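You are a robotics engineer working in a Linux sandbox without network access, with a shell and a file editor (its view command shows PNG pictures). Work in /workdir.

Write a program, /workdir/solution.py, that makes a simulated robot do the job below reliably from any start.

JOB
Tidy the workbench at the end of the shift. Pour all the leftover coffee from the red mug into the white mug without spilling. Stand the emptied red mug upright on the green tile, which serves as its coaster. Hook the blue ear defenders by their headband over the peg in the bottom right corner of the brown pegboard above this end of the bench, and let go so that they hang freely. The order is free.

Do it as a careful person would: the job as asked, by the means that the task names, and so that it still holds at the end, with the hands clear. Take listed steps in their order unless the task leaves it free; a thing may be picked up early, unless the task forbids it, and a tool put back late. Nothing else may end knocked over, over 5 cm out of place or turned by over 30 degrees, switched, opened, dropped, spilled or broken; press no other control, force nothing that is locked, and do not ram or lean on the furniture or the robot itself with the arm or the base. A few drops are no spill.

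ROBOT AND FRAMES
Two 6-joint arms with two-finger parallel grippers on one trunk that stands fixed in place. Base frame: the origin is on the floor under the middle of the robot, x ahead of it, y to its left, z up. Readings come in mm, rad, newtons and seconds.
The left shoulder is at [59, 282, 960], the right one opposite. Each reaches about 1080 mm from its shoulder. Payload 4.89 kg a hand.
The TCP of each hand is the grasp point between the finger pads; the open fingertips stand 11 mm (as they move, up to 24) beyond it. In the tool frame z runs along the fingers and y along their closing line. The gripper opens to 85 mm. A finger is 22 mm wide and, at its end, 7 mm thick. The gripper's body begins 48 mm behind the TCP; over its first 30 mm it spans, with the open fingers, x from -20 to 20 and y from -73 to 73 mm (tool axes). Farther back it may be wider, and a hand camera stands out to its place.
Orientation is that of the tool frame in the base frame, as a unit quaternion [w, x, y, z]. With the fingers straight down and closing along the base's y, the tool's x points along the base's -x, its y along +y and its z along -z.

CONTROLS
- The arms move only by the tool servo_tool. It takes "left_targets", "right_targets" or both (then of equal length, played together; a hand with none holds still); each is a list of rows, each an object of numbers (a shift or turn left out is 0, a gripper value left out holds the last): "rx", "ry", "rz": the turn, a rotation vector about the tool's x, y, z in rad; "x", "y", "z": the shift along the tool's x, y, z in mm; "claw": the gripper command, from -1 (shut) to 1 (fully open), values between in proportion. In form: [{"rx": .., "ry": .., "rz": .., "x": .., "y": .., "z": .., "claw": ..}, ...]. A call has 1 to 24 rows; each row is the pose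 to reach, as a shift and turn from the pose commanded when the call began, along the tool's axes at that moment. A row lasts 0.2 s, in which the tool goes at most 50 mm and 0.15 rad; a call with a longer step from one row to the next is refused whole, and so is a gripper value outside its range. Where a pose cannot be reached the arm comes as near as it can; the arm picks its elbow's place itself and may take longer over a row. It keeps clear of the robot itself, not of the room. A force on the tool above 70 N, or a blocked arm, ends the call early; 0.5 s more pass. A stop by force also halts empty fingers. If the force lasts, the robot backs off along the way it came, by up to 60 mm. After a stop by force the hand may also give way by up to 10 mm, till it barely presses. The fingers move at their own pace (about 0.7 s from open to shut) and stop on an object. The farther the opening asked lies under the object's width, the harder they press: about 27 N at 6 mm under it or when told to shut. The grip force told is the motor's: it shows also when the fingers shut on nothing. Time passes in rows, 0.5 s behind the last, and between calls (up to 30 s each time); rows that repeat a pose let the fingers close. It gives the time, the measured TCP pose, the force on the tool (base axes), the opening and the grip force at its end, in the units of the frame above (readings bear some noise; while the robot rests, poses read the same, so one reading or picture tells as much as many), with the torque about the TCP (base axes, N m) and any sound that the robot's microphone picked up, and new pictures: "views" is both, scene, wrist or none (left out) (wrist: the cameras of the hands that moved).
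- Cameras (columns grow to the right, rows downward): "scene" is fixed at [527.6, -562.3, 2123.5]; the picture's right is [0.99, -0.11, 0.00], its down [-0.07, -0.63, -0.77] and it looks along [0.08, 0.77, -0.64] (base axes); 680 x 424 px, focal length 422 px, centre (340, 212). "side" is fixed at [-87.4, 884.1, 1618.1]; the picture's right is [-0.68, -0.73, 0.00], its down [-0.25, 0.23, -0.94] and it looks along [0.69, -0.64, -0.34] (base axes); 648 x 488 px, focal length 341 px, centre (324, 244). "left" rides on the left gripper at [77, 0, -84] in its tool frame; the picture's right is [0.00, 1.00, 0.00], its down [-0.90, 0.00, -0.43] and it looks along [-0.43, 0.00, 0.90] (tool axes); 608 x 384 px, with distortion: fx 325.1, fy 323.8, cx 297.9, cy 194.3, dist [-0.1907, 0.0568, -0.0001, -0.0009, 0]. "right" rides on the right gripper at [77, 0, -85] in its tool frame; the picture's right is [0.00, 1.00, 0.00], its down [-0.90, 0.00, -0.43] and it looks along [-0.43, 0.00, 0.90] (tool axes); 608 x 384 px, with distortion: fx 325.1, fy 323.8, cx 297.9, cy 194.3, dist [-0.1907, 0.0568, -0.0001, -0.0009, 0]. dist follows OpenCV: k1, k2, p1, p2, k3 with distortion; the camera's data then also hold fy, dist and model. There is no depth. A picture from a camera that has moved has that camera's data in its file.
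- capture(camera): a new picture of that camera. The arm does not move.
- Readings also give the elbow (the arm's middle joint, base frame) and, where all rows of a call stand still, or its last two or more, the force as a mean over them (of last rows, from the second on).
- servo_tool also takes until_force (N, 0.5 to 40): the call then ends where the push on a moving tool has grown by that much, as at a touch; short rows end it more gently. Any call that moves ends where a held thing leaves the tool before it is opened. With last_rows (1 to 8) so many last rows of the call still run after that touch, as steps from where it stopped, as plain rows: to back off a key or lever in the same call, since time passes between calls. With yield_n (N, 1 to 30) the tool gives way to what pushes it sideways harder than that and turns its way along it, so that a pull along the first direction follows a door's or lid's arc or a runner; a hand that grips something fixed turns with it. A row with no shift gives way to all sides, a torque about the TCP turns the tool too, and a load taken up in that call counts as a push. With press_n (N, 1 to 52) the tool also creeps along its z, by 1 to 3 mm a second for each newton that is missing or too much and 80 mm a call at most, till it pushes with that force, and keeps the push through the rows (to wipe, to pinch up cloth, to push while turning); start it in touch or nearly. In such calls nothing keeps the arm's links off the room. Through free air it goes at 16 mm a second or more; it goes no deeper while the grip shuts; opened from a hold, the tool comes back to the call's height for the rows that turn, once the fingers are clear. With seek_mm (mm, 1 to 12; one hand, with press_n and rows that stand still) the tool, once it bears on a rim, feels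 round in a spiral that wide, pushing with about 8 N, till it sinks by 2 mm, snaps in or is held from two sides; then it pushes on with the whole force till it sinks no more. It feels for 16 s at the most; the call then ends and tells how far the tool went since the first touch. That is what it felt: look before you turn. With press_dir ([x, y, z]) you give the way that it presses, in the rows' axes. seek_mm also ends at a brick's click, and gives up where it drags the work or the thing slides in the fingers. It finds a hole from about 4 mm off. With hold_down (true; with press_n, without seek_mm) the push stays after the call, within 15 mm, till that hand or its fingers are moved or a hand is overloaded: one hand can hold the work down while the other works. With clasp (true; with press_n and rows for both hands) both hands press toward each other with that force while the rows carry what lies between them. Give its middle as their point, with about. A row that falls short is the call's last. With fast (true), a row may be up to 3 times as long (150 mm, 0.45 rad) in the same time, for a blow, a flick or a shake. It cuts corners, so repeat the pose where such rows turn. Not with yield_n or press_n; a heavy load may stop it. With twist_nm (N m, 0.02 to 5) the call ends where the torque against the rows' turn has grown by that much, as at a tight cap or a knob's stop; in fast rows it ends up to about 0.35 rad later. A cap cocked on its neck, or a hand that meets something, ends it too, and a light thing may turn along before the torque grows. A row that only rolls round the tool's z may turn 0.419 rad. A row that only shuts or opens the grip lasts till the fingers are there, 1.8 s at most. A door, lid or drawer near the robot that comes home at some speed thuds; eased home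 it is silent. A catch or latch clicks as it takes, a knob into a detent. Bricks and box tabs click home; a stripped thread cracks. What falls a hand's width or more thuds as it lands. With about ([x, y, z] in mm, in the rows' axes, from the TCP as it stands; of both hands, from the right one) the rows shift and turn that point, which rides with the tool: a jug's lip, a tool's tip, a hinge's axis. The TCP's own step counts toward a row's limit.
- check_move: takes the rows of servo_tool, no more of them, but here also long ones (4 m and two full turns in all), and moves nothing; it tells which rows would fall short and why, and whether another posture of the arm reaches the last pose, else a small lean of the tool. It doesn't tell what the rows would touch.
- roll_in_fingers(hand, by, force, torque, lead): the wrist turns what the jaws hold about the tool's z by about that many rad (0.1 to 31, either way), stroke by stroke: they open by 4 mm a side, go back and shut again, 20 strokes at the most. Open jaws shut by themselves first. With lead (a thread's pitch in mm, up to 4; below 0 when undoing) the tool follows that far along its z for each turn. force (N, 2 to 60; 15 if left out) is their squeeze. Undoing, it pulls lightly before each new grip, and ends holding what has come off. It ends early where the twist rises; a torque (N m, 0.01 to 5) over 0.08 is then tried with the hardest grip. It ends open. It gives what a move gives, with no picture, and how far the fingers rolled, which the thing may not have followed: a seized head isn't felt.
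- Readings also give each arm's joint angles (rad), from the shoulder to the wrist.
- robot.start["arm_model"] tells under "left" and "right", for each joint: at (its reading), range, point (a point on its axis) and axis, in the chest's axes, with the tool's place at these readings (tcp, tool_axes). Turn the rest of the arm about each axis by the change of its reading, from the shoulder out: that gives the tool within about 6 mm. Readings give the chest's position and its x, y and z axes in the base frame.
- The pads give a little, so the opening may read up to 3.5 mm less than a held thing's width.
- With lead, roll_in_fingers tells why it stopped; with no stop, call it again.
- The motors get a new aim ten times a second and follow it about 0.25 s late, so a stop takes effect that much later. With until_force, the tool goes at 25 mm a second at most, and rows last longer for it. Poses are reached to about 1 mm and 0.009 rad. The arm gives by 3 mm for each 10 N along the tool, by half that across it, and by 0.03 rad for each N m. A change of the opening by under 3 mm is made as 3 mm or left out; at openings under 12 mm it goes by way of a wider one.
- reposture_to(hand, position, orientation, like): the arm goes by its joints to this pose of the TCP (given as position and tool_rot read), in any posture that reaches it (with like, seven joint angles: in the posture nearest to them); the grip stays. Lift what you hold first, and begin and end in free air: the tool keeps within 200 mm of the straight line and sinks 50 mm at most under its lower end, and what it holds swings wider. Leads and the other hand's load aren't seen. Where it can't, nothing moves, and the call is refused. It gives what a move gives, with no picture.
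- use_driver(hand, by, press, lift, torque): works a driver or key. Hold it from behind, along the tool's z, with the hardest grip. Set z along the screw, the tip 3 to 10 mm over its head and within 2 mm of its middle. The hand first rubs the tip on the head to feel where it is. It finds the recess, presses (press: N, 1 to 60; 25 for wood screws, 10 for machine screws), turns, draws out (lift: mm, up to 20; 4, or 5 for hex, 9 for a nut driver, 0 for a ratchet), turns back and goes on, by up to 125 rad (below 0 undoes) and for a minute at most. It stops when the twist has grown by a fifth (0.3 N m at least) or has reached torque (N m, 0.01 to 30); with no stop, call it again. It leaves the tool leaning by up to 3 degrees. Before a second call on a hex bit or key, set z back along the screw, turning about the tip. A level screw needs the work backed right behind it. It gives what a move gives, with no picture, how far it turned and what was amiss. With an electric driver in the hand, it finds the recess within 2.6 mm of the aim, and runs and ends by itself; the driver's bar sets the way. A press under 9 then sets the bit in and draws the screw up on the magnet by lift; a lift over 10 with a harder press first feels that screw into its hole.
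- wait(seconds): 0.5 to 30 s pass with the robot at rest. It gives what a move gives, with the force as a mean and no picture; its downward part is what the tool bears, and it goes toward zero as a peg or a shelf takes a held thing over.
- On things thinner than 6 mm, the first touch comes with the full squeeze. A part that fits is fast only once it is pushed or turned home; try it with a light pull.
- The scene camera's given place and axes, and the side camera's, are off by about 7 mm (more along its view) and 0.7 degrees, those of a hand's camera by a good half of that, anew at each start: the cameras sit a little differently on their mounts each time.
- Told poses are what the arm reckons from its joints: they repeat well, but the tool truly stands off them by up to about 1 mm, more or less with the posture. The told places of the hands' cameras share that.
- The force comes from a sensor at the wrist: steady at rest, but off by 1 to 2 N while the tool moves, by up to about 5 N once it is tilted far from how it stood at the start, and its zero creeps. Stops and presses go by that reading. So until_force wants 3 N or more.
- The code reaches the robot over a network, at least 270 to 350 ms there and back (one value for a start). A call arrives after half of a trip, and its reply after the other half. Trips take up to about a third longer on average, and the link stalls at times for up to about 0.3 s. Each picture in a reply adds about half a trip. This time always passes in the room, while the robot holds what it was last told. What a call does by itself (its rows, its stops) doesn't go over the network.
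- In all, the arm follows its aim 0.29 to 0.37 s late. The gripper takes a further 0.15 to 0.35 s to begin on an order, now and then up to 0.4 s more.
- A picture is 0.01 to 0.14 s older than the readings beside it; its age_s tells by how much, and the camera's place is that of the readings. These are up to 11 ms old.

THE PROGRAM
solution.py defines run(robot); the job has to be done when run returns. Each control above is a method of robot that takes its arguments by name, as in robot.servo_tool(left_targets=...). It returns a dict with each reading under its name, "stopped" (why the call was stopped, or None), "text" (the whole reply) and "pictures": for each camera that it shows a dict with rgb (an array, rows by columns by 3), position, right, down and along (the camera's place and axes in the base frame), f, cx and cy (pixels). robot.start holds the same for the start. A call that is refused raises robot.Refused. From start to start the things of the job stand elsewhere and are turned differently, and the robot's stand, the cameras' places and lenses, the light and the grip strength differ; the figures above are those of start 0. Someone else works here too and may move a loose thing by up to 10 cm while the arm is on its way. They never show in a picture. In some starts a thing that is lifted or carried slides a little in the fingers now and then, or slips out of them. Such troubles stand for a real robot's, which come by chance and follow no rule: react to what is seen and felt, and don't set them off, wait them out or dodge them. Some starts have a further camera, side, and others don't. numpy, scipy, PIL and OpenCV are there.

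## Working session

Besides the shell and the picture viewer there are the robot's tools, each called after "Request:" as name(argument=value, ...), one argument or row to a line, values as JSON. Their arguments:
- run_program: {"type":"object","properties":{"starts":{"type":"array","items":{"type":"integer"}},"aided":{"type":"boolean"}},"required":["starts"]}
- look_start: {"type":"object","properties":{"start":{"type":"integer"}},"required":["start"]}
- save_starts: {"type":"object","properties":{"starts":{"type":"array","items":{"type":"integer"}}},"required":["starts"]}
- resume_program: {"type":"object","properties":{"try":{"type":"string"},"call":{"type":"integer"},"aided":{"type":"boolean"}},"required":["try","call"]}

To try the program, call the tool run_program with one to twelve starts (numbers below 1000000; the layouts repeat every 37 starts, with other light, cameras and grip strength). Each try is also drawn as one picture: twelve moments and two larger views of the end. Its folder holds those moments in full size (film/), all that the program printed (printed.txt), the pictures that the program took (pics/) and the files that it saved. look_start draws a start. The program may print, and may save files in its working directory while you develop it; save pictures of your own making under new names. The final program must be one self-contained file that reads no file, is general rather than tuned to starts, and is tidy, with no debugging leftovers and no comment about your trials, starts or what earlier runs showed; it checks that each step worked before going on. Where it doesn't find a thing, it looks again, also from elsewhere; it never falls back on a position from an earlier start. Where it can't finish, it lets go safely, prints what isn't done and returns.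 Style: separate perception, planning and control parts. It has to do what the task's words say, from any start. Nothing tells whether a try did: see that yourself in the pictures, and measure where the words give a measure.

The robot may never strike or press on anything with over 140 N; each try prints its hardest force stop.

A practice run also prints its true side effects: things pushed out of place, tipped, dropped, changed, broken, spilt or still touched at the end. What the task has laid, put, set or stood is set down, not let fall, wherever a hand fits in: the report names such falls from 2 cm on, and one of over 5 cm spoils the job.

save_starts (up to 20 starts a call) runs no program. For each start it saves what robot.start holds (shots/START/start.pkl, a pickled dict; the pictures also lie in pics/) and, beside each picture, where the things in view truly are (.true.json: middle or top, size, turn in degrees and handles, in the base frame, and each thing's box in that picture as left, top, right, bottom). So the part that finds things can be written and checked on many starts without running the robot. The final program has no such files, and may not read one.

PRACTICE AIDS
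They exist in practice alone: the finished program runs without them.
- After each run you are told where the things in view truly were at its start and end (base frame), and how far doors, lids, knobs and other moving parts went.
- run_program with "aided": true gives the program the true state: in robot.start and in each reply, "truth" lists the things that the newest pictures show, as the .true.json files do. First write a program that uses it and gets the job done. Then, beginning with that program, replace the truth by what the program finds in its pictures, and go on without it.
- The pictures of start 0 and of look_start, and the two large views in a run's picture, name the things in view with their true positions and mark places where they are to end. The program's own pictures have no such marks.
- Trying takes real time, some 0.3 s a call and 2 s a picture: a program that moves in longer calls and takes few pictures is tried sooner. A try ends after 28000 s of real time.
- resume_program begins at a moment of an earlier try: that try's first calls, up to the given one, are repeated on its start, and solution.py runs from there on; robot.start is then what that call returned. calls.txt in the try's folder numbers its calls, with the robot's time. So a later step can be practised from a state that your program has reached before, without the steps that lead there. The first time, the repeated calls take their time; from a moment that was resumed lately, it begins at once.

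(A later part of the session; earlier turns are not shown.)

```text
[247s #108] go left park [ 330.  400. 1330.] at [ 330.  400. 1330.] z [0.0, 0.0, -1.0] plan 0.2s
Not done: pouring the coffee; standing the red mug on the tile.
[256s #110] end

start 3: the program ran to its end; ended at 536 s after 225 calls; force stops 0; side effects: none; picture: runs/011_start3/film.png
truly, at the start (base frame, mm): mug middle [617.0, 102.0, 907.0], turned 117.0 degrees; mug middle [798.0, 252.0, 907.0], turned -78.0 degrees; subway tile middle [878.0, 98.0, 864.0], turned -22.0 degrees; ear defenders middle [584.0, 261.0, 901.0], turned -99.0 degrees; bottom right south pegboard hook top [995.0, 332.0, 1602.0], turned -90.0 degrees; dust mask middle [691.0, -463.0, 1228.0], turned -94.0 degrees; safety goggles middle [884.0, -497.0, 1233.0], turned -84.0 degrees; dust mask middle [737.0, -239.0, 862.0], turned -80.0 degrees
truly, at the end (base frame, mm): mug middle [864.0, 117.0, 915.0], turned 137.0 degrees; mug middle [793.0, 240.0, 907.0], turned -72.0 degrees; subway tile middle [878.0, 98.0, 864.0], turned -22.0 degrees; ear defenders middle [584.0, 261.0, 901.0], turned -99.0 degrees; bottom right south pegboard hook top [995.0, 332.0, 1602.0], turned -90.0 degrees; dust mask middle [691.0, -463.0, 1228.0], turned -94.0 degrees
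truly, parts that move: edge iron switch slides from 0 (shut) to 12 (open) mm: 0 at the start, 0 to 0 on the way, 0 at the end
    {} [883.1, 30.6, 934.1] F [-0.5, 2.6, 0.1] w 81.5 None
[472s #198]    {} [883.0, 30.6, 934.0] F [-0.2, 2.9, -0.3] w 85.1 None
Trying again: the grasp of the red mug missed.
[477s #200]    {} [865.5, 81.9, 1011.8] F [0.2, 2.3, -1.1] w 85.1 None
[477s #200] go left look_down [ 850.2   56.  1114.6] at [ 850.2   56.  1114.6] z [0.26, -0.21, -0.94] plan 0.2s
[480s #202] find red mug [882.9  27.4 860. ] yaw 126 1.00 ERR [-2.  -5.6 -6.5] yaw -2 tilt 11 0.2s
[482s #203]    {} [849.8, 55.5, 1114.0] F [-0.7, 1.3, 0.0] w 85.1 None
[482s #203] go left pick_mug [ 867.6   80.7 1009.4] at [ 1.3 -0.5 71.5] z [-0.63, 0.23, -0.74] plan 0.5s
[485s #205] find red mug [883.1  25.5 860. ] yaw 126 0.96 ERR [-1.8 -7.6 -6.5] yaw -2 tilt 11 0.2s
[488s #207] find red mug [882.9  26.3 860. ] yaw 126 0.86 ERR [-2.  -6.7 -6.5] yaw -2 tilt 11 0.1s
[493s #208]    {'until_force': 5} [882.7, 28.0, 934.8] F [-0.8, 3.8, -0.7] w 85.1 stopped in row 13 (left hand): the force on the tool changed by as much as was asked; the commanded pose now l
[495s #209]    {} [881.6, 28.5, 934.2] F [-0.2, 2.8, -1.1] w 79.5 None
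[499s #211] find_held red mug 0.99 d [ 1.8  1.4 -5.4] rot [-0.  0.  0.] ERR [-1.4 -3.9 -1.5] yaw -1 tilt 9 0.0s
[499s #211] go left peek [ 834.9  268.1 1052.5] at [ 834.9  268.1 1052.5] z [0.14, -0.51, -0.85] plan 0.3s
[505s #213] find_held red mug 0.99 d [ 0. -0. -0.] rot [0. 0. 0.] ERR [-1.3 -2.8 -1.6] yaw -2 tilt 19 0.0s
[505s #213] find green tile [878.7  96.6 860. ] yaw 158 0.88 ERR [ 0.7 -1.4  0. ] yaw -0 tilt 0 0.2s
[505s #213] go left stand [ 879.4   97.1 1054.9] 130.34330983967803 plan 0.3s
[513s #216] find_held red mug 0.94 d [-2.2 -0.5  0.8] rot [0. 0. 0.] ERR [ 1.4 -1.7 -0.4] yaw -3 tilt 7 0.0s
[518s #218]    {'until_force': 4} [878.9, 95.6, 943.2] F [0.4, 3.5, -2.8] w 77.6 stopped in row 6 (left hand): the force on the tool changed by as much as was asked; the commanded pose now li
[520s #219]    {} [878.9, 95.4, 943.4] F [0.4, 3.3, -0.4] w 85.1 None
[523s #220] go left look_down [ 844.9  125.  1114.6] at [ 844.9  125.  1114.6] z [0.26, -0.21, -0.94] plan 0.2s
[526s #222] find red mug [878.2 105.3 868. ] yaw 138 0.92 ERR [0.5 0.7 0.5] yaw 1 tilt 0 0.1s
[526s #222] find green tile [879.6  99.7 860. ] yaw 158 0.77 ERR [1.6 1.7 0. ] yaw 0 tilt 0 0.2s
[528s #223]    {} [845.2, 125.6, 1115.1] F [0.5, 0.8, 0.0] w 85.1 None
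[528s #223] go left park [ 330.  400. 1330.] at [ 330.  400. 1330.] z [0.0, 0.0, -1.0] plan 0.1s
Not done: hanging up the ear defenders.
[536s #225] end

start 4: the program ran to its end; ended at 204 s after 88 calls; force stops 0; side effects: none; picture: runs/011_start4/film.png
truly, at the start (base frame, mm): mug middle [565.0, 131.0, 907.0], turned -60.0 degrees; mug middle [634.0, 283.0, 907.0], turned 143.0 degrees; subway tile middle [879.0, 74.0, 864.0], turned -2.0 degrees; ear defenders middle [428.0, 356.0, 901.0], turned 81.0 degrees; bottom right south pegboard hook top [995.0, 332.0, 1602.0], turned -90.0 degrees; dust mask middle [691.0, -463.0, 1228.0], turned -94.0 degrees; safety goggles middle [884.0, -497.0, 1233.0], turned -84.0 degrees; dust mask middle [737.0, -239.0, 862.0], turned -80.0 degrees
truly, at the end (base frame, mm): mug middle [565.0, 131.0, 907.0], turned -60.0 degrees; mug middle [634.0, 283.0, 907.0], turned 143.0 degrees; subway tile middle [879.0, 74.0, 864.0], turned -2.0 degrees; ear defenders middle [982.0, 334.0, 1518.0], turned -89.0 degrees; bottom right south pegboard hook top [995.0, 332.0, 1602.0], turned -90.0 degrees; dust mask middle [691.0, -463.0, 1228.0], turned -94.0 degrees
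truly, parts that move: edge iron switch slides from 0 (shut) to 12 (open) mm: 0 at the start, 0 to 0 on the way, 0 at the end
s #58] find green tile None  0.2s
Trying again: not to be seen on the bench: green tile.
[144s #59]    {} [769.2, 315.8, 1253.4] F [-0.8, 0.8, 0.2] w 85.3 None
[144s #59] go left look_down [ 639.8  442.1 1254.6] at [ 639.8  442.1 1254.6] z [0.17, 0.29, -0.94] plan 0.1s
[147s #61] find green tile None  0.1s
[147s #61] go left look_down [ 618.7  165.2 1254.6] at [ 618.7  165.2 1254.6] z [0.31, 0.11, -0.94] plan 0.1s
[151s #63] find green tile None  0.1s
[151s #63] go left look_down [ 488.9  293.  1254.6] at [ 488.9  293.  1254.6] z [0.17, 0.29, -0.94] plan 0.1s
[155s #65] find green tile None  0.2s
[155s #65] go left look_down [ 769.6  314.3 1254.6] at [ 769.6  314.3 1254.6] z [0.31, 0.11, -0.94] plan 0.1s
[159s #67] find green tile None  0.2s
Trying again: not to be seen on the bench: green tile.
[161s #68]    {} [769.2, 314.4, 1253.4] F [-0.9, 0.7, -0.1] w 85.3 None
[161s #68] go left look_down [ 639.8  442.1 1254.6] at [ 639.8  442.1 1254.6] z [0.17, 0.29, -0.94] plan 0.1s
[164s #70] find green tile None  0.1s
[164s #70] go left look_down [ 618.7  165.2 1254.6] at [ 618.7  165.2 1254.6] z [0.31, 0.11, -0.94] plan 0.1s
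[169s #72] find green tile None  0.2s
[169s #72] go left look_down [ 488.9  293.  1254.6] at [ 488.9  293.  1254.6] z [0.17, 0.29, -0.94] plan 0.1s
[172s #74] find green tile None  0.2s
[172s #74] go left look_down [ 769.6  314.3 1254.6] at [ 769.6  314.3 1254.6] z [0.31, 0.11, -0.94] plan 0.1s
[177s #76] find green tile None  0.2s
Trying again: not to be seen on the bench: green tile.
[178s #77]    {} [769.3, 314.7, 1252.6] F [-0.8, 0.4, 0.3] w 85.3 None
[178s #77] go left look_down [ 639.8  442.1 1254.6] at [ 639.8  442.1 1254.6] z [0.17, 0.29, -0.94] plan 0.1s
[182s #79] find green tile None  0.1s
[182s #79] go left look_down [ 618.7  165.2 1254.6] at [ 618.7  165.2 1254.6] z [0.31, 0.11, -0.94] plan 0.1s
[186s #81] find green tile None  0.2s
[186s #81] go left look_down [ 488.9  293.  1254.6] at [ 488.9  293.  1254.6] z [0.17, 0.29, -0.94] plan 0.1s
[190s #83] find green tile None  0.2s
[190s #83] go left look_down [ 769.6  314.3 1254.6] at [ 769.6  314.3 1254.6] z [0.31, 0.11, -0.94] plan 0.1s
[194s #85] find green tile None  0.2s
Giving up on this step: not to be seen on the bench: green tile.
[196s #86]    {} [769.7, 314.2, 1254.1] F [-0.6, 0.5, 0.1] w 85.3 None
[196s #86] go left park [ 330.  400. 1330.] at [ 330.  400. 1330.] z [0.0, 0.0, -1.0] plan 0.1s
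Not done: pouring the coffee; standing the red mug on the tile.
[204s #88] end
```

```bash
cd /workdir; for s in 29 15 25 3; do echo == $s; grep -v "go .* look_down\|{} \[" runs/011_start$s/printed.txt | cut -c1-170 | sed -n '1,/pick_mug/p' | head -42; done
```

```text
== 29
[0s #2] go left look_ahead [ 469.5  320.  1552.8] at [ 469.5  320.  1552.8] z [0.9, 0.0, -0.43] plan 0.1s
[5s #4] go right look_ahead [ 469.5 -320.  1552.8] at [ 469.5 -320.  1552.8] z [0.9, 0.0, -0.43] plan 0.0s
[9s #6] find_board None 0.1s
[9s #6] go left look_ahead [ 449.7  257.2 1512.8] at [ 449.7  257.2 1512.8] z [0.74, -0.52, -0.43] plan 0.0s
[12s #8] go right look_ahead [ 449.7 -382.8 1512.8] at [ 449.7 -382.8 1512.8] z [0.74, -0.52, -0.43] plan 0.0s
[16s #10] find_board [ 360.5  319.8 1495.7] yaw -101 0.4s
[16s #10] go right park [ 330. -400. 1330.] at [ 330. -400. 1330.] z [0.0, 0.0, -1.0] plan 0.1s
Trying again: the peg could not be made out.
[21s #13] go right look_ahead [ 469.5 -320.  1552.8] at [ 469.5 -320.  1552.8] z [0.9, 0.0, -0.43] plan 0.1s
[26s #15] find_board None 0.0s
[26s #15] go right look_ahead [ 449.7 -382.8 1512.8] at [ 449.7 -382.8 1512.8] z [0.74, -0.52, -0.43] plan 0.1s
[30s #17] find_board None 0.0s
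[30s #17] go right look_ahead [ 449.7 -257.2 1472.8] at [ 449.7 -257.2 1472.8] z [0.74, 0.52, -0.43] plan 0.1s
[34s #19] find_board None 0.1s
[34s #19] go right look_ahead [ 469.5 -320.  1432.8] at [ 469.5 -320.  1432.8] z [0.9, 0.0, -0.43] plan 0.1s
[38s #21] find_board [ 901.1 -545.1 1299.6] yaw -45 0.3s
[38s #21] go left park [ 330.  400. 1330.] at [ 330.  400. 1330.] z [0.0, 0.0, -1.0] plan 0.1s
[43s #22] go right look_at_board [ 717.5 -351.6 1552.4] at [ 717.5 -351.6 1552.4] z [0.81, -0.39, -0.43] plan 0.1s
[46s #24] go right look_at_board [ 782.6 -284.2 1502.2] at [ 782.6 -284.2 1502.2] z [0.68, -0.69, -0.25] plan 0.1s
[49s #26] camera_correction [-3.3 -2.5  0.3] [-0.   0.  -0.5] 0.1s
[49s #26] find_peg None board [ 906.1 -550.  1297.4] yaw -44 0.1s
[49s #26] go right look_at_board [ 650.6 -413.7 1550.3] at [ 650.6 -413.7 1550.3] z [0.89, -0.18, -0.43] plan 0.1s
[53s #28] camera_correction [-3.3 -2.5  0.3] [-0.   0.  -0.5] 0.1s
[53s #28] find_peg [ 954.9 -487.8 1598.8] yaw -44 board [ 905.8 -550.2 1297.3] yaw -44 0.2s
[60s #30] find ear defenders [574.5  22.  901. ] yaw 165 0.80 ERR [-0.4  0.2 -0.1] yaw 1 tilt 0 handle@[  2.2 139.   -1.1] 0.5s
[60s #30] find green tile [ 474.5 -336.4  860. ] yaw 65 0.67 ERR [ 0.5  0.6 -0. ] yaw -0 tilt 0 0.2s
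[60s #30] find red mug None  0.2s
[60s #30] find white mug [ 645.8 -194.5  860. ] yaw -117 0.83 ERR [0.4 1.  0.5] yaw -6 tilt 0 0.3s
[65s #32] find red mug [ 386.2 -180.8  860. ] yaw -96 0.98 ERR [-0.7 -0.2  0.5] yaw 0 tilt 0 0.2s
[71s #35] find ear defenders [574.5  22.8 901. ] yaw 166 0.86 ERR [ 0.1  0.9 -0.1] yaw 2 tilt 0 handle@[  3.4 139.7  -0.9] 0.3s
[74s #36] go right pick_defenders [ 540.3   32.5 1013.7] at [35.5  0.  18. ] z [0.0, 0.21, -0.98] plan 0.8s
[78s #38] find ear defenders [576.   22.8 901. ] yaw -16 0.94 ERR [26.1 92.1 -0.1] yaw 180 tilt 0 handle@[   0.3 -132.2  -46.5] 0.4s
[81s #40] find ear defenders [574.9  22.7 901. ] yaw 166 0.85 ERR [ 0.5  0.8 -0.1] yaw 2 tilt 0 handle@[  3.9 139.7  -1. ] 0.3s
[81s #40] go right pick_defenders [ 540.7   32.3 1013.7] at [35.5  0.  18. ] z [0.0, 0.21, -0.98] plan 0.7s
[85s #42] find ear defenders [576.2  22.7 901. ] yaw -16 0.94 ERR [26.3 92.1 -0.1] yaw 180 tilt 0 handle@[   0.3 -132.3  -46.5] 0.4s
[88s #44] find ear defenders [575.2  22.9 901. ] yaw 166 0.86 ERR [ 0.8  1.  -0.1] yaw 2 tilt 0 handle@[  4.1 140.   -0.9] 0.3s
[88s #44] go right pick_defenders [ 541.    32.6 1013.7] at [35.5  0.  18. ] z [0.0, 0.21, -0.98] plan 0.7s
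[92s #46] find ear defenders [575.9  22.4 901. ] yaw -16 0.94 ERR [25.9 91.9 -0.1] yaw -180 tilt 0 handle@[  -0.2 -131.9  -46.4] 0.5s
[96s #48] find ear defenders [575.2  23.  901. ] yaw 166 0.84 ERR [ 1.   1.2 -0.1] yaw 2 tilt 0 handle@[  4.5 140.1  -0.9] 0.3s
[96s #48] go right pick_defenders [ 541.    32.6 1013.7] at [35.5  0.  18. ] z [0.0, 0.21, -0.98] plan 0.8s
[100s #50] find ear defenders [576.   22.4 901. ] yaw -16 0.94 ERR [26.1 91.8 -0.1] yaw 180 tilt 0 handle@[   0.2 -131.9  -46.4] 0.4s
[103s #52] find ear defenders [575.1  22.8 901. ] yaw 166 0.85 ERR [ 0.9  0.9 -0.1] yaw 2 tilt 0 handle@[  4.6 139.9  -0.9] 0.3s
== 15
[0s #2] go left look_ahead [ 469.5  320.  1552.8] at [ 469.5  320.  1552.8] z [0.9, 0.0, -0.43] plan 0.1s
[5s #4] go right look_ahead [ 469.5 -320.  1552.8] at [ 469.5 -320.  1552.8] z [0.9, 0.0, -0.43] plan 0.0s
[9s #6] find_board [1039.5  252.  1288.9] yaw -3 0.3s
[9s #6] go right park [ 330. -400. 1330.] at [ 330. -400. 1330.] z [0.0, 0.0, -1.0] plan 0.1s
[14s #7] go left look_at_board [ 773.6  274.4 1541.7] at [ 773.6  274.4 1541.7] z [0.87, 0.25, -0.43] plan 0.1s
[18s #9] go left look_at_board [ 785.   461.5 1541.7] at [ 785.   461.5 1541.7] z [0.83, -0.35, -0.43] plan 0.1s
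[21s #11] camera_correction [ -2.4   0.5 -10.8] [ 0.  -0.  -0.2] 0.1s
[21s #11] find_peg [1026.5  331.7 1601.6] yaw 0 board [1029.8  249.3 1296.8] yaw 0 0.1s
[28s #13] find ear defenders [449.1 289.1 901. ] yaw 91 0.71 ERR [-5.2 -1.7  0.9] yaw 1 tilt 1 handle@[  3.2 133.5  -4. ] 0.4s
[28s #13] find green tile None  0.0s
[28s #13] find red mug None  0.3s
[28s #13] find white mug [589.  295.3 860. ] yaw 54 0.92 ERR [-2.2  1.3  0.5] yaw -1 tilt 0 0.4s
[33s #15] find green tile None  0.2s
[33s #15] find red mug [429.6  68.3 860. ] yaw 0 0.83 ERR [28.1 14.3  0.5] yaw 131 tilt 0 0.2s
[37s #17] find green tile None  0.2s
[43s #19] find green tile None  0.3s
Giving up on this step: not to be seen on the bench: green tile.
[50s #22] find ear defenders [451.8 290.3 901. ] yaw 91 0.86 ERR [-2.4 -0.2  0.9] yaw 1 tilt 1 handle@[  0.9 136.3  -3.6] 0.4s
[52s #23] go left pick_defenders [ 465.8  323.6 1012.1] at [35.5  0.  18. ] z [0.02, 0.34, -0.94] plan 0.4s
[61s #26] find ear defenders [453.8 289.5 901. ] yaw -91 0.68 ERR [94.  -1.7  0.9] yaw 179 tilt 1 handle@[   3.  -129.6  -48. ] 0.4s
[65s #28] find ear defenders [451.4 288.9 901. ] yaw 90 0.91 ERR [-2.8 -1.5  0.9] yaw 0 tilt 1 handle@[  2.2 135.8  -3.6] 0.3s
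[65s #28] go left pick_defenders [ 465.4  322.3 1012.1] at [35.5  0.  18. ] z [0.02, 0.34, -0.94] plan 0.3s
[69s #30] find ear defenders [453.5 289.6 901. ] yaw -92 0.67 ERR [93.7 -1.7  0.9] yaw 178 tilt 1 handle@[   3.3 -129.3  -48. ] 0.4s
[74s #32] find ear defenders [450.4 289.6 901. ] yaw 89 0.86 ERR [-3.9  0.6  0.9] yaw -1 tilt 1 handle@[ -2.4 134.8  -3.8] 0.4s
[74s #32] go left pick_defenders [ 465.5  324.8 1012.2] at [35.5  0.  18. ] z [0.0, 0.34, -0.94] plan 0.4s
[79s #34] find ear defenders [453.8 289.8 901. ] yaw -92 0.68 ERR [94.  -1.5  0.9] yaw 178 tilt 1 handle@[   3.5 -129.6  -48.1] 0.3s
[83s #36] find ear defenders [451.1 288.8 901. ] yaw 90 0.92 ERR [-3.1 -1.6  0.9] yaw 0 tilt 1 handle@[  2.3 135.6  -3.7] 0.3s
[83s #36] go left pick_defenders [ 465.1  322.2 1012.1] at [35.5  0.  18. ] z [0.02, 0.34, -0.94] plan 0.4s
[87s #38] find ear defenders [454.1 289.7 901. ] yaw -91 0.68 ERR [94.3 -1.5  0.9] yaw 179 tilt 1 handle@[   2.9 -129.9  -48.1] 0.3s
[91s #40] find ear defenders [451. 289. 901.] yaw 90 0.92 ERR [-3.2 -1.4  0.9] yaw 0 tilt 1 handle@[  1.9 135.5  -3.7] 0.4s
Trying again: the ear defenders could not be lined up with.
[95s #43] find ear defenders [451.1 289.  901. ] yaw 90 0.86 ERR [-3.2 -1.4  0.9] yaw 0 tilt 1 handle@[  2.  135.5  -3.7] 0.4s
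[98s #44] go left pick_defenders [ 465.1  322.4 1012.1] at [35.5  0.  18. ] z [0.02, 0.34, -0.94] plan 0.4s
[101s #46] find ear defenders [453.9 289.6 901. ] yaw -91 0.68 ERR [94.2 -1.6  0.9] yaw 179 tilt 1 handle@[   3.1 -129.7  -48.1] 0.3s
[105s #48] find ear defenders [451.  288.9 901. ] yaw 90 0.92 ERR [-3.2 -1.5  0.9] yaw 0 tilt 1 handle@[  2.1 135.4  -3.7] 0.3s
[105s #48] go left pick_defenders [ 465.   322.2 1012.1] at [35.5  0.  18. ] z [0.02, 0.34, -0.94] plan 0.3s
[108s #50] find ear defenders [454.  289.6 901. ] yaw -91 0.69 ERR [94.2 -1.5  0.9] yaw 179 tilt 1 handle@[   2.8 -129.8  -48.1] 0.3s
[112s #52] find ear defenders [451.1 288.8 901. ] yaw 90 0.91 ERR [-3.2 -1.5  0.9] yaw 0 tilt 1 handle@[  2.1 135.5  -3.7] 0.3s
[112s #52] go left pick_defenders [ 465.1  322.2 1012.1] at [35.5  0.  18. ] z [0.02, 0.34, -0.94] plan 0.3s
[116s #54] find ear defenders [453.7 289.6 901. ] yaw -92 0.67 ERR [93.9 -1.8  0.9] yaw 178 tilt 1 handle@[   3.5 -129.5  -48. ] 0.3s
[120s #56] find ear defenders [450.8 288.8 901. ] yaw 90 0.91 ERR [-3.4 -1.6  0.9] yaw 0 tilt 1 handle@[  2.2 135.3  -3.7] 0.3s
[120s #56] go left pick_defenders [ 464.8  322.2 1012.1] at [35.5  0.  18. ] z [0.02, 0.34, -0.94] plan 0.4s
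== 25
[0s #2] go left look_ahead [ 469.5  320.  1552.8] at [ 469.5  320.  1552.8] z [0.9, 0.0, -0.43] plan 0.1s
[5s #4] go right look_ahead [ 469.5 -320.  1552.8] at [ 469.5 -320.  1552.8] z [0.9, 0.0, -0.43] plan 0.0s
[9s #6] find_board [1023.9  251.8 1297.9] yaw -1 0.3s
[9s #6] go right park [ 330. -400. 1330.] at [ 330. -400. 1330.] z [0.0, 0.0, -1.0] plan 0.1s
[13s #7] go left look_at_board [ 757.2  260.5 1550.8] at [ 757.2  260.5 1550.8] z [0.85, 0.29, -0.43] plan 0.1s
[17s #9] go left look_at_board [ 758.9  447.9 1550.8] at [ 758.9  447.9 1550.8] z [0.85, -0.31, -0.43] plan 0.1s
[20s #11] camera_correction [-2.1  0.3  5. ] [0.  0.  0.5] 0.1s
[20s #11] find_peg [1025.6  331.8 1602.1] yaw -1 board [1028.3  250.  1300.6] yaw -1 0.1s
[27s #13] find ear defenders [514.1 255.5 901. ] yaw 95 0.53 ERR [-1.   0.5 -0.1] yaw 1 tilt 0 handle@[ -0.  138.6  -1.1] 0.4s
[27s #13] find green tile None  0.0s
[27s #13] find red mug None  0.3s
[27s #13] find white mug [676.7 287.2 860. ] yaw 78 0.87 ERR [1.5 2.3 0.5] yaw 1 tilt 0 0.3s
[32s #15] find green tile [898.1  62.3 860. ] yaw 62 0.98 ERR [ 2.1 -2.7 -0. ] yaw -1 tilt 0 0.2s
[32s #15] find red mug [694.1 155.8 860. ] yaw -177 0.94 ERR [ 1.6 -0.2  0.5] yaw -3 tilt 0 0.3s
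[37s #18] find ear defenders [516.7 254.3 901. ] yaw 96 0.78 ERR [ 1.8 -1.7 -0.1] yaw 2 tilt 0 handle@[  4.5 141.1  -0.7] 0.3s
[40s #19] go left pick_defenders [ 526.9  293.4 1012.1] at [35.5  0.  18. ] z [-0.02, 0.34, -0.94] plan 0.7s
[49s #22] find ear defenders [513.6 254.8 901. ] yaw -87 0.88 ERR [92.8  6.2 -0.1] yaw 179 tilt 0 handle@[   3.8 -130.2  -46.1] 0.4s
[53s #24] find ear defenders [514.1 256.5 901. ] yaw 93 0.87 ERR [-1.1  3.3 -0.1] yaw -1 tilt 0 handle@[ -6.3 138.6  -1.1] 0.4s
[53s #24] go left pick_defenders [ 516.8  221.1 1013.7] at [-35.5   0.   18. ] z [0.0, 0.21, -0.98] plan 0.6s
[58s #26] find ear defenders [514.4 254.8 901. ] yaw -85 0.95 ERR [93.5  8.2 -0.1] yaw -179 tilt 0 handle@[  -1.8 -131.   -46.3] 0.4s
[62s #28] find ear defenders [512.7 255.5 901. ] yaw 95 0.89 ERR [-2.4  0.7 -0.1] yaw 1 tilt 0 handle@[ -0.8 137.3  -1.4] 0.4s
[62s #28] go left pick_defenders [ 523.9  294.2 1012.1] at [35.5  0.  18. ] z [-0.02, 0.34, -0.94] plan 0.7s
[66s #30] find ear defenders [514.2 255.2 901. ] yaw 94 0.92 ERR [-0.9  0.9 -0.1] yaw 0 tilt 0 handle@[ -1.6 138.8  -1.1] 0.4s
[69s #32] find ear defenders [514.8 254.6 901. ] yaw -86 0.87 ERR [93.9  6.7 -0.1] yaw 180 tilt 0 handle@[   1.5 -131.4  -46.3] 0.4s
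[75s #35] find ear defenders [516.  256.1 901. ] yaw 92 0.82 ERR [ 0.8  3.  -0.1] yaw -2 tilt 0 handle@[ -6.1 140.4  -0.8] 0.3s
[75s #35] go left pick_defenders [ 518.7  220.6 1013.7] at [-35.5   0.   18. ] z [0.0, 0.21, -0.98] plan 0.6s
[79s #37] find ear defenders [514.9 254.9 901. ] yaw -85 0.94 ERR [94.   7.8 -0.1] yaw -179 tilt 0 handle@[  -0.3 -131.5  -46.3] 0.4s
[83s #39] find ear defenders [512.7 255.3 901. ] yaw 95 0.89 ERR [-2.4  0.5 -0.1] yaw 1 tilt 0 handle@[ -0.3 137.3  -1.4] 0.3s
Trying again: the ear defenders could not be lined up with.
[87s #42] find ear defenders [516.5 255.8 901. ] yaw 96 0.79 ERR [ 1.5 -0.1 -0.1] yaw 2 tilt 0 handle@[  2.7 141.   -0.7] 0.3s
[89s #43] go left pick_defenders [ 526.7  294.9 1012.1] at [35.5  0.  18. ] z [-0.02, 0.34, -0.94] plan 0.6s
[93s #45] find ear defenders [514.3 255.2 901. ] yaw 94 0.89 ERR [-0.8  0.5 -0.1] yaw 0 tilt 0 handle@[ -0.5 138.8  -1.1] 0.3s
[96s #47] find ear defenders [515.1 254.2 901. ] yaw -86 0.87 ERR [94.2  6.5 -0.1] yaw 180 tilt 0 handle@[   0.7 -131.6  -46.4] 0.4s
[102s #50] find ear defenders [515.8 256.3 901. ] yaw 92 0.83 ERR [ 0.6  3.4 -0.1] yaw -2 tilt 0 handle@[ -6.8 140.2  -0.9] 0.3s
[102s #50] go left pick_defenders [ 518.4  220.9 1013.7] at [-35.5   0.   18. ] z [0.0, 0.21, -0.98] plan 0.5s
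[106s #52] find ear defenders [514.8 255.5 901. ] yaw -86 0.94 ERR [93.9  8.  -0.1] yaw -180 tilt 0 handle@[   1.3 -131.5  -46.3] 0.4s
[110s #54] find ear defenders [512.9 255.1 901. ] yaw 95 0.88 ERR [-2.2  0.2 -0.1] yaw 1 tilt 0 handle@[ -0.  137.5  -1.3] 0.3s
[110s #54] go left pick_defenders [ 524.   293.9 1012.1] at [35.5  0.  18. ] z [-0.02, 0.34, -0.94] plan 0.6s
[114s #56] find ear defenders [514.2 255.1 901. ] yaw 94 0.93 ERR [-0.9  0.9 -0.1] yaw -0 tilt 0 handle@[ -1.7 138.8  -1.1] 0.3s
[117s #58] find ear defenders [514.8 254.3 901. ] yaw -86 0.87 ERR [93.9  6.6 -0.1] yaw 180 tilt 0 handle@[   0.9 -131.4  -46.3] 0.4s
[123s #61] find ear defenders [514.2 255.4 901. ] yaw 95 0.86 ERR [-0.8  0.1 -0.1] yaw 1 tilt 0 handle@[  1.1 138.8  -1.1] 0.3s
[123s #61] go left pick_defenders [ 524.9  294.3 1012.1] at [35.5  0.  18. ] z [-0.02, 0.34, -0.94] plan 0.6s
== 3
[0s #2] go left look_ahead [ 469.5  320.  1552.8] at [ 469.5  320.  1552.8] z [0.9, 0.0, -0.43] plan 0.1s
[5s #4] go right look_ahead [ 469.5 -320.  1552.8] at [ 469.5 -320.  1552.8] z [0.9, 0.0, -0.43] plan 0.0s
[9s #6] find_board [1024.   247.1 1303.4] yaw -1 0.3s
[9s #6] go right park [ 330. -400. 1330.] at [ 330. -400. 1330.] z [0.0, 0.0, -1.0] plan 0.1s
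[14s #7] go left look_at_board [ 757.3  256.2 1556.2] at [ 757.3  256.2 1556.2] z [0.85, 0.29, -0.43] plan 0.1s
[17s #9] go left look_at_board [ 759.3  443.7 1556.2] at [ 759.3  443.7 1556.2] z [0.85, -0.31, -0.43] plan 0.1s
[21s #11] camera_correction [ 3.1 -1.1 -4.5] [-0.   0.   0.4] 0.1s
[21s #11] find_peg None board [1028.7  249.4 1299.4] yaw -1 0.1s
[21s #11] go left look_at_board [ 769.8  353.6 1552.3] at [ 769.8  353.6 1552.3] z [0.9, -0.01, -0.43] plan 0.1s
[24s #13] camera_correction [ 3.1 -1.1 -4.5] [-0.   0.   0.4] 0.1s
[24s #13] find_peg None board [1028.8  249.6 1299.3] yaw -1 0.2s
[24s #13] go left look_at_board [ 702.4  169.1 1552.2] at [ 702.4  169.1 1552.2] z [0.79, 0.44, -0.43] plan 0.1s
[28s #15] camera_correction [ 3.1 -1.1 -4.5] [-0.  -0.   0.4] 0.1s
[28s #15] find_peg None board [1029.8  249.1 1299. ] yaw -1 0.3s
[28s #15] go left look_at_board [ 758.1  517.5 1551.8] at [ 758.1  517.5 1551.8] z [0.77, -0.47, -0.43] plan 0.1s
[33s #17] camera_correction [ 3.1 -1.1 -4.5] [-0.   0.   0.4] 0.1s
[33s #17] find_peg [1026.4  330.6 1600.5] yaw -1 board [1029.4  249.2 1299. ] yaw -1 0.4s
[40s #19] find ear defenders [538.  268.9 901. ] yaw -102 0.56 ERR [ 0.1 -2.1 -0.1] yaw -3 tilt 0 handle@[ -7.2 138.7  -1.1] 0.5s
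[40s #19] find green tile [877.9  92.  860. ] yaw 159 0.92 ERR [-0.1 -6.  -0. ] yaw 1 tilt 0 0.2s
[40s #19] find red mug None  0.2s
[40s #19] find white mug [795.2 266.3 860. ] yaw -81 0.89 ERR [ 0.1 -4.   0.5] yaw -3 tilt 0 0.3s
[45s #21] find red mug [626.2  84.6 860. ] yaw 117 0.98 ERR [ 0.8 -0.9  0.5] yaw 0 tilt 0 0.3s
[51s #24] find ear defenders [537.  267.6 901. ] yaw -101 0.80 ERR [-0.6 -2.3 -0.1] yaw -2 tilt 0 handle@[ -5.5 139.5  -1. ] 0.4s
[53s #25] go left pick_defenders [ 516.2  235.5 1012.2] at [35.5  0.  18. ] z [0.0, 0.34, -0.94] plan 0.9s
[57s #27] find ear defenders [536.2 268.6 901. ] yaw 83 0.87 ERR [-94.7  13.6  -0.1] yaw -178 tilt 0 handle@[  -4.1 -132.6  -46.5] 0.4s
[62s #29] find ear defenders [538.5 267.2 901. ] yaw -101 0.82 ERR [ 0.9 -2.6 -0.1] yaw -2 tilt 0 handle@[ -5.2 138.   -1.2] 0.5s
[62s #29] go left pick_defenders [ 517.8  235.  1012.2] at [35.5  0.  18. ] z [0.0, 0.34, -0.94] plan 1.2s
[68s #31] find ear defenders [537.  267.8 901. ] yaw 81 0.91 ERR [-93.6  14.5  -0.1] yaw 180 tilt 0 handle@[   1.5 -131.8  -46.4] 0.4s
[73s #33] find ear defenders [538.6 267.4 901. ] yaw -101 0.80 ERR [ 1.  -2.7 -0.1] yaw -2 tilt 0 handle@[ -6.  137.9  -1.3] 0.4s
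[73s #33] go left pick_defenders [ 517.7  235.4 1012.2] at [35.5  0.  18. ] z [0.0, 0.34, -0.94] plan 1.0s
[79s #35] find ear defenders [537.6 267.3 901. ] yaw 79 0.85 ERR [-92.8  15.2  -0.1] yaw 178 tilt 0 handle@[   5.8 -131.   -46.2] 0.3s
[84s #37] find ear defenders [538.3 268.4 901. ] yaw -102 0.75 ERR [ 0.6 -2.2 -0.1] yaw -3 tilt 0 handle@[ -6.3 138.3  -1.2] 0.4s
[84s #37] go left pick_defenders [ 517.1  236.5 1012.2] at [35.5  0.  18. ] z [0.0, 0.34, -0.94] plan 1.0s
[90s #39] find ear defenders [537.7 267.3 901. ] yaw 79 0.85 ERR [-92.7  15.4  -0.1] yaw 178 tilt 0 handle@[   6.1 -130.9  -46.2] 0.4s
[95s #41] find ear defenders [538.7 267.5 901. ] yaw -101 0.82 ERR [ 1.1 -2.6 -0.1] yaw -2 tilt 0 handle@[ -5.7 137.8  -1.3] 0.4s
Trying again: the ear defenders could not be lined up with.
[99s #44] find ear defenders [538.4 267.1 901. ] yaw -100 0.79 ERR [ 0.9 -2.  -0.1] yaw -1 tilt 0 handle@[ -3.4 138.2  -1.2] 0.3s
[101s #45] go left pick_defenders [ 518.1  234.6 1012.2] at [35.5  0.  18. ] z [0.0, 0.34, -0.94] plan 1.0s
[106s #47] find ear defenders [537.8 267.2 901. ] yaw 79 0.85 ERR [-92.6  15.   -0.1] yaw 178 tilt 0 handle@[   5.5 -130.8  -46.2] 0.3s
[111s #49] find ear defenders [538.8 267.5 901. ] yaw -101 0.82 ERR [ 1.2 -2.3 -0.1] yaw -2 tilt 0 handle@[ -4.7 137.8  -1.3] 0.4s
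[111s #49] go left pick_defenders [ 518.1  235.3 1012.2] at [35.5  0.  18. ] z [0.0, 0.34, -0.94] plan 1.0s
[117s #51] find ear defenders [537.7 267.6 901. ] yaw 79 0.86 ERR [-92.7  15.4  -0.1] yaw 178 tilt 0 handle@[   5.  -130.9  -46.2] 0.3s
```

```bash
cd /workdir; for s in 2 19; do echo == $s; cat runs/011_start$s/printed.txt | cut -c1-250 | sed -n '/find_hanging/,$p' | head -48; done
```

```text
== 2
[125s #53] find_hanging 0.90 apex [-27.   -4.1   7.4] cups [ -40.5    4.1 -128.7] ERR [0.8 0.4 2.5] yaw 0 tilt 96 handle@[ -0.1 137.2   2.4] 0.0s
[127s #54]    {} [857.5, 342.3, 1474.8] F [0.0, 0.9, 0.7] w 85.2 None
[127s #54] go left look_down [ 537.7  326.7 1114.6] at [ 537.7  326.7 1114.6] z [-0.33, 0.0, -0.94] plan 0.1s
[132s #56] find white mug [495.9 325.7 860. ] yaw 66 0.90 ERR [-0.6 -0.4  0.5] yaw -2 tilt 0 0.1s
[132s #56] go left look_down [ 462.7  114.9 1114.6] at [ 462.7  114.9 1114.6] z [-0.31, -0.11, -0.94] plan 0.1s
[136s #58] find red mug [422.7 100.5 860. ] yaw 102 1.00 ERR [-1.1  0.6  0.5] yaw 2 tilt 0 0.1s
[138s #59]    {} [462.8, 114.6, 1115.0] F [-0.6, 0.9, 0.0] w 85.2 None
[138s #59] go left pick_mug [ 471.4   76.8 1002.9] at [ 0.  0. 65.] z [0.33, 0.42, -0.85] plan 5.4s
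[147s #61] find red mug [422.8 100.  860. ] yaw 99 1.00 ERR [-0.1  0.2  0.5] yaw -1 tilt 0 0.1s
[149s #63] find red mug [423.1  99.6 860. ] yaw 99 1.00 ERR [ 0.2 -0.1  0.5] yaw -1 tilt 0 0.1s
[154s #64]    {'until_force': 5} [423.2, 99.7, 925.7] F [0.2, -0.8, -0.9] w 85.2 None
[156s #65]    {} [423.2, 99.7, 925.7] F [0.2, -0.5, 0.0] w 77.2 None
[160s #67] find_held red mug 0.99 d [-11.5   0.1  13. ] rot [ 0. -0. -0.] ERR [ 0.6 -0.7  0.5] yaw -1 tilt 1 0.0s
[160s #67] go left peek [ 495.9  165.4 1092.5] at [ 495.9  165.4 1092.5] z [0.0, 0.53, -0.85] plan 0.3s
[164s #68]    {} [444.6, 119.2, 1099.8] F [0.2, -0.8, -1.2] w 36.4 stopped in row 8 (left hand): the held thing left the tool; the commanded pose is now the measured one
Trying again: the left arm was stopped in row 8 (left hand): the held thing left the tool; the commanded pose is now the measured one.
[164s #68] go left peek [ 495.9  165.4 1092.5] at [ 495.9  165.4 1092.5] z [0.0, 0.53, -0.85] plan 0.3s
Trying again: the red mug slipped from the fingers.
[169s #70] go left peek [ 495.9  165.4 1092.5] at [ 495.9  165.4 1092.5] z [0.0, 0.53, -0.85] plan 0.3s
Trying again: the red mug slipped from the fingers.
[175s #73]    {} [495.4, 164.7, 1092.6] F [0.4, -0.9, -0.4] w 85.2 None
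[175s #73] go left look_down [ 503.5  282.3 1114.6] at [ 503.5  282.3 1114.6] z [-0.06, 0.33, -0.94] plan 0.1s
[177s #75] find white mug [495.8 324.9 860. ] yaw 66 0.92 ERR [-0.6 -1.2  0.5] yaw -2 tilt 0 0.1s
[177s #75] go left look_down [ 456.9   71.3 1114.6] at [ 456.9   71.3 1114.6] z [-0.26, 0.21, -0.94] plan 0.2s
[181s #77] find red mug None  0.1s
[181s #77] go left look_down [ 668.6  485.5 1254.6] at [ 668.6  485.5 1254.6] z [-0.06, 0.33, -0.94] plan 0.2s
[186s #79] find red mug None  0.2s
[186s #79] go left look_down [ 640.3  190.8 1254.6] at [ 640.3  190.8 1254.6] z [0.17, 0.29, -0.94] plan 0.1s
[191s #81] find red mug None  0.3s
[191s #81] go left look_down [ 519.3  334.9 1254.6] at [ 519.3  334.9 1254.6] z [-0.06, 0.33, -0.94] plan 0.1s
[195s #83] find red mug None  0.2s
[195s #83] go left look_down [ 777.9  351.3 1254.6] at [ 777.9  351.3 1254.6] z [0.26, 0.21, -0.94] plan 0.1s
[199s #85] find red mug None  0.3s
Trying again: not to be seen on the bench: red mug.
[201s #86]    {} [777.9, 352.5, 1254.0] F [-0.4, -0.3, -0.4] w 85.2 None
[201s #86] go left look_down [ 517.9  286.7 1114.6] at [ 517.9  286.7 1114.6] z [-0.17, 0.29, -0.94] plan 0.2s
[205s #88] find white mug [496.1 324.9 860. ] yaw 66 0.91 ERR [-0.4 -1.2  0.5] yaw -2 tilt 0 0.1s
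[205s #88] go left look_down [ 653.3  485.5 1254.6] at [ 653.3  485.5 1254.6] z [0.06, 0.33, -0.94] plan 0.1s
[210s #90] find red mug None  0.2s
[210s #90] go left look_down [ 628.6  200.6 1254.6] at [ 628.6  200.6 1254.6] z [0.26, 0.21, -0.94] plan 0.1s
[214s #92] find red mug None  0.2s
[214s #92] go left look_down [ 504.   334.9 1254.6] at [ 504.   334.9 1254.6] z [0.06, 0.33, -0.94] plan 0.1s
[218s #94] find red mug None  0.2s
[218s #94] go left look_down [ 770.2  364.6 1254.6] at [ 770.2  364.6 1254.6] z [0.31, 0.11, -0.94] plan 0.1s
[222s #96] find red mug None  0.2s
Trying again: not to be seen on the bench: red mug.
[224s #97]    {} [770.9, 365.2, 1254.5] F [-0.7, -0.1, 0.1] w 85.2 None
[224s #97] go left look_down [ 503.7  281.5 1114.6] at [ 503.7  281.5 1114.6] z [-0.06, 0.33, -0.94] plan 0.2s
== 19
[108s #47] find_hanging 0.89 apex [-28.4  -3.4   5.2] cups [ -43.4    2.  -130.9] ERR [-1.   0.5  0.6] yaw 0 tilt 95 handle@[ -1.1 139.3   1.1] 0.0s
[110s #48]    {} [842.1, -448.2, 1462.0] F [-1.8, 0.7, -1.3] w 85.1 None
[110s #48] go right look_down [ 749.4 -244.2 1114.6] at [ 749.4 -244.2 1114.6] z [0.17, -0.29, -0.94] plan 0.1s
[118s #51] find white mug [ 772.8 -283.8  860. ] yaw 138 0.81 ERR [2.1 1.6 0.5] yaw 1 tilt 0 0.1s
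[118s #51] go right look_down [ 419.  -232.4 1114.6] at [ 419.  -232.4 1114.6] z [-0.26, -0.21, -0.94] plan 0.2s
[123s #53] find red mug [ 387.3 -261.6  860. ] yaw -144 1.00 ERR [ 1.4 -0.4  0.5] yaw 1 tilt 0 0.2s
[125s #54]    {} [419.1, -234.0, 1115.1] F [0.5, -0.1, -0.5] w 85.1 None
[125s #54] go right pick_mug [ 445.1 -270.7 1000.4] at [-3.1  3.1 62.5] z [0.61, -0.61, -0.5] plan 6.3s
[135s #56] find red mug [ 386.9 -261.5  860. ] yaw -144 0.98 ERR [ 0.9 -0.4  0.5] yaw 1 tilt 0 0.2s
[138s #58] find red mug [ 387.2 -261.7  860. ] yaw -144 0.96 ERR [ 1.3 -0.6  0.5] yaw 1 tilt 0 0.1s
[142s #59]    {'until_force': 5} [391.8, -261.6, 922.6] F [0.3, -0.9, 0.3] w 85.1 None
[144s #60]    {} [392.1, -261.8, 922.7] F [1.0, -0.5, 0.6] w 78.3 None
[149s #62] find_held red mug 0.98 d [ 1.4  0.7 -0.3] rot [-0. -0.  0.] ERR [ 1.8 -0.5  1.3] yaw 1 tilt 0 0.0s
[149s #62] go right peek [ 772.8 -423.7 1052.5] at [ 772.8 -423.7 1052.5] z [0.0, 0.53, -0.85] plan 0.2s
[160s #65] find_held red mug 0.99 d [0.2 0.1 1.6] rot [-0.  0.  0.] ERR [1.3 1.3 1.1] yaw -6 tilt 26 0.0s
[160s #65] find white mug [ 770.1 -281.9  860. ] yaw 138 0.83 ERR [-0.7  3.4  0.5] yaw 1 tilt 0 0.1s
[160s #65] go right pour [ 770.  -337.6 1034. ] (np.int64(90), np.float64(-45.1458268593137)) plan 0.4s
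[166s #67] find_held red mug 0.96 d [ 2.  -0.1  8.1] rot [-0.  5.  0.] ERR [0.9 2.3 1.2] yaw -6 tilt 4 0.0s
[172s #69] find_held red mug 1.00 d [ 0.   0.  -0.1] rot [ 0.  0. -0.] ERR [ 1.6  3.1 -0.8] yaw -6 tilt 45 0.0s
[172s #69] find white mug [ 770.8 -282.4  860. ] yaw 138 0.91 ERR [0.1 3.  0.5] yaw 1 tilt 0 0.1s
[178s #71] find_held red mug 0.99 d [ 0.1 -0.  -0. ] rot [-0.  0.  0.] ERR [ 1.8  3.1 -1.4] yaw -6 tilt 60 0.0s
[183s #73] find_held red mug 0.99 d [-0.1 -0.   0. ] rot [-0. -0.  0.] ERR [ 1.5  3.6 -1.9] yaw -3 tilt 76 0.1s
[189s #75] find_held red mug 1.00 d [-0. -0.  0.] rot [ 0. -0.  0.] ERR [ 2.   2.8 -2.6] yaw -0 tilt 91 0.1s
[195s #77] find_held red mug 0.99 d [-0. -0.  0.] rot [-0.  0.  0.] ERR [ 1.1  2.4 -3.2] yaw 2 tilt 106 0.1s
[198s #79] coffee_shows False 0.0s
[209s #81] go right peek [ 644.2 -452.4 1052.5] at [ 644.2 -452.4 1052.5] z [-0.46, 0.26, -0.85] plan 0.3s
[217s #84] find_held red mug 0.98 d [ 1.4 -0.  10.1] rot [-0.  5.  0.] ERR [0.3 1.1 1.1] yaw -6 tilt 17 0.1s
[217s #84] find green tile None  0.2s
[217s #84] go right peek [ 591.5 -415.3 1092.5] at [ 591.5 -415.3 1092.5] z [-0.51, 0.14, -0.85] plan 0.3s
[222s #86] find_held red mug 0.99 d [-0.  0. -0.] rot [-0.  0.  0.] ERR [-0.2  1.2  0.9] yaw -6 tilt 17 0.1s
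[222s #86] find green tile None  0.1s
[222s #86] go right peek [ 630.7 -413.1 1092.5] at [ 630.7 -413.1 1092.5] z [-0.37, 0.37, -0.85] plan 0.4s
[226s #88] find_held red mug 0.97 d [-2.9 -0.   5.2] rot [ 0.  0. -0.] ERR [2.  0.4 1.7] yaw -5 tilt 15 0.1s
[226s #88] find green tile None  0.1s
[226s #88] go right peek [ 661.9 -552.6 1092.5] at [ 661.9 -552.6 1092.5] z [-0.46, 0.26, -0.85] plan 0.3s
[231s #90] find_held red mug 0.97 d [ 0.1 -0.1 -0.1] rot [ 0. -0. -0.] ERR [1.  0.4 1.5] yaw -5 tilt 15 0.0s
[231s #90] find green tile None  0.1s
[231s #90] go right peek [ 680.2 -534.3 1092.5] at [ 680.2 -534.3 1092.5] z [-0.26, 0.46, -0.85] plan 0.3s
[235s #92] find_held red mug 0.93 d [ 0.1 -0.  -0.1] rot [-0.  0. -0.] ERR [1.3 1.  1.3] yaw -5 tilt 15 0.1s
[235s #92] find green tile None  0.2s
Trying again: the green tile could not be made out.
[235s #92] go right carry [ 401.1 -263.9 1084.8] at [ 401.1 -263.9 1084.8] z [-0.76, 0.12, -0.64] plan 0.4s
[247s #96] find_held red mug 1.00 d [4.  0.  6.4] rot [ 0.  5. -0.] ERR [-1.1  1.7  1.5] yaw -7 tilt 3 0.1s
[252s #98]    {'until_force': 4} [402.1, -263.6, 941.2] F [0.4, -0.4, -1.3] w 77.1 stopped in row 7 (right hand): the force on the tool changed by as much as was asked; the commanded pose now l
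[254s #99]    {} [402.1, -263.7, 941.3] F [0.6, -0.4, 0.9] w 85.1 None
[258s #101]    {} [455.1, -273.0, 1019.3] F [0.4, -1.0, 0.1] w 85.1 None
[258s #101] go right look_down [ 431.3 -261.7 1114.6] at [ 431.3 -261.7 1114.6] z [-0.33, 0.0, -0.94] plan 0.2s
[261s #103] find red mug [ 390.2 -261.3  860. ] yaw -138 0.99 ERR [ 0.4 -0.7  0.5] yaw -0 tilt 0 0.2s
```

```bash
cd /workdir; sed -n '60,72p' runs/011_start2/calls.txt | cut -c1-400; ls runs/011_start2 runs/011_start2/film; grep -n "find_held\|{} \[.* w [57]" runs/011_start2/printed.txt | cut -c1-200
```

```text
60 146.6 s servo_tool
61 147.0 s capture
62 149.4 s servo_tool
63 149.8 s capture
64 153.7 s servo_tool
65 155.8 s servo_tool
66 160.4 s servo_tool
67 160.7 s capture
68 164.0 s servo_tool
69 169.3 s servo_tool
70 169.6 s capture
71 172.0 s servo_tool
72 172.3 s capture
runs/011_start2:
calls.txt
film
film.png
log.pkl
pics
printed.txt
solution.py

runs/011_start2/film:
00_0s.png
01_21s.png
02_33s.png
03_55s.png
04_80s.png
05_98s.png
06_110s.png
07_136s.png
08_164s.png
09_199s.png
10_222s.png
11_256s.png
34:[82s #36]    {} [479.9, 535.8, 919.4] F [-0.6, -0.1, 2.7] w 51.1 None
35:[87s #38] find_held ear defenders 0.69 d [-0.1  2.4 -0.4] rot [-0.2  0.2  0.2] ERR [-3.3  0.5  0.3] yaw 1 tilt 0 handle@[  3.3 136.1  -1.9] 0.1s
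37:[103s #42] find_held ear defenders 0.82 d [ 2.3 -1.2  3.3] rot [0.6 1.6 0.1] ERR [0.2 0.1 1.6] yaw -0 tilt 82 handle@[ -1.1 137.4  -0.6] 0.1s
38:[106s #44] find_held ear defenders 0.81 d [ 0.1 -0.   0.8] rot [ 0.2 -0.3 -0. ] ERR [ 0.4 -0.6  2.3] yaw 0 tilt 83 handle@[ -1.2 137.4  -0.1] 0.1s
40:[113s #47] find_held ear defenders 0.77 d [-0.3 -0.3  0.4] rot [-0.2 -5.9 -0.1] ERR [ 1.1 -0.9  2.2] yaw -0 tilt 90 handle@[ -2.1 137.4   0.6] 0.1s
42:[119s #50] find_held ear defenders 0.81 d [-0.5  0.2 -0.3] rot [-0.2 -0.4 -0. ] ERR [ 0.5 -0.6  2.6] yaw -0 tilt 90 handle@[ -1.2 136.8   0.4] 0.1s
55:[156s #65]    {} [423.2, 99.7, 925.7] F [0.2, -0.5, 0.0] w 77.2 None
56:[160s #67] find_held red mug 0.99 d [-11.5   0.1  13. ] rot [ 0. -0. -0.] ERR [ 0.6 -0.7  0.5] yaw -1 tilt 1 0.0s
```

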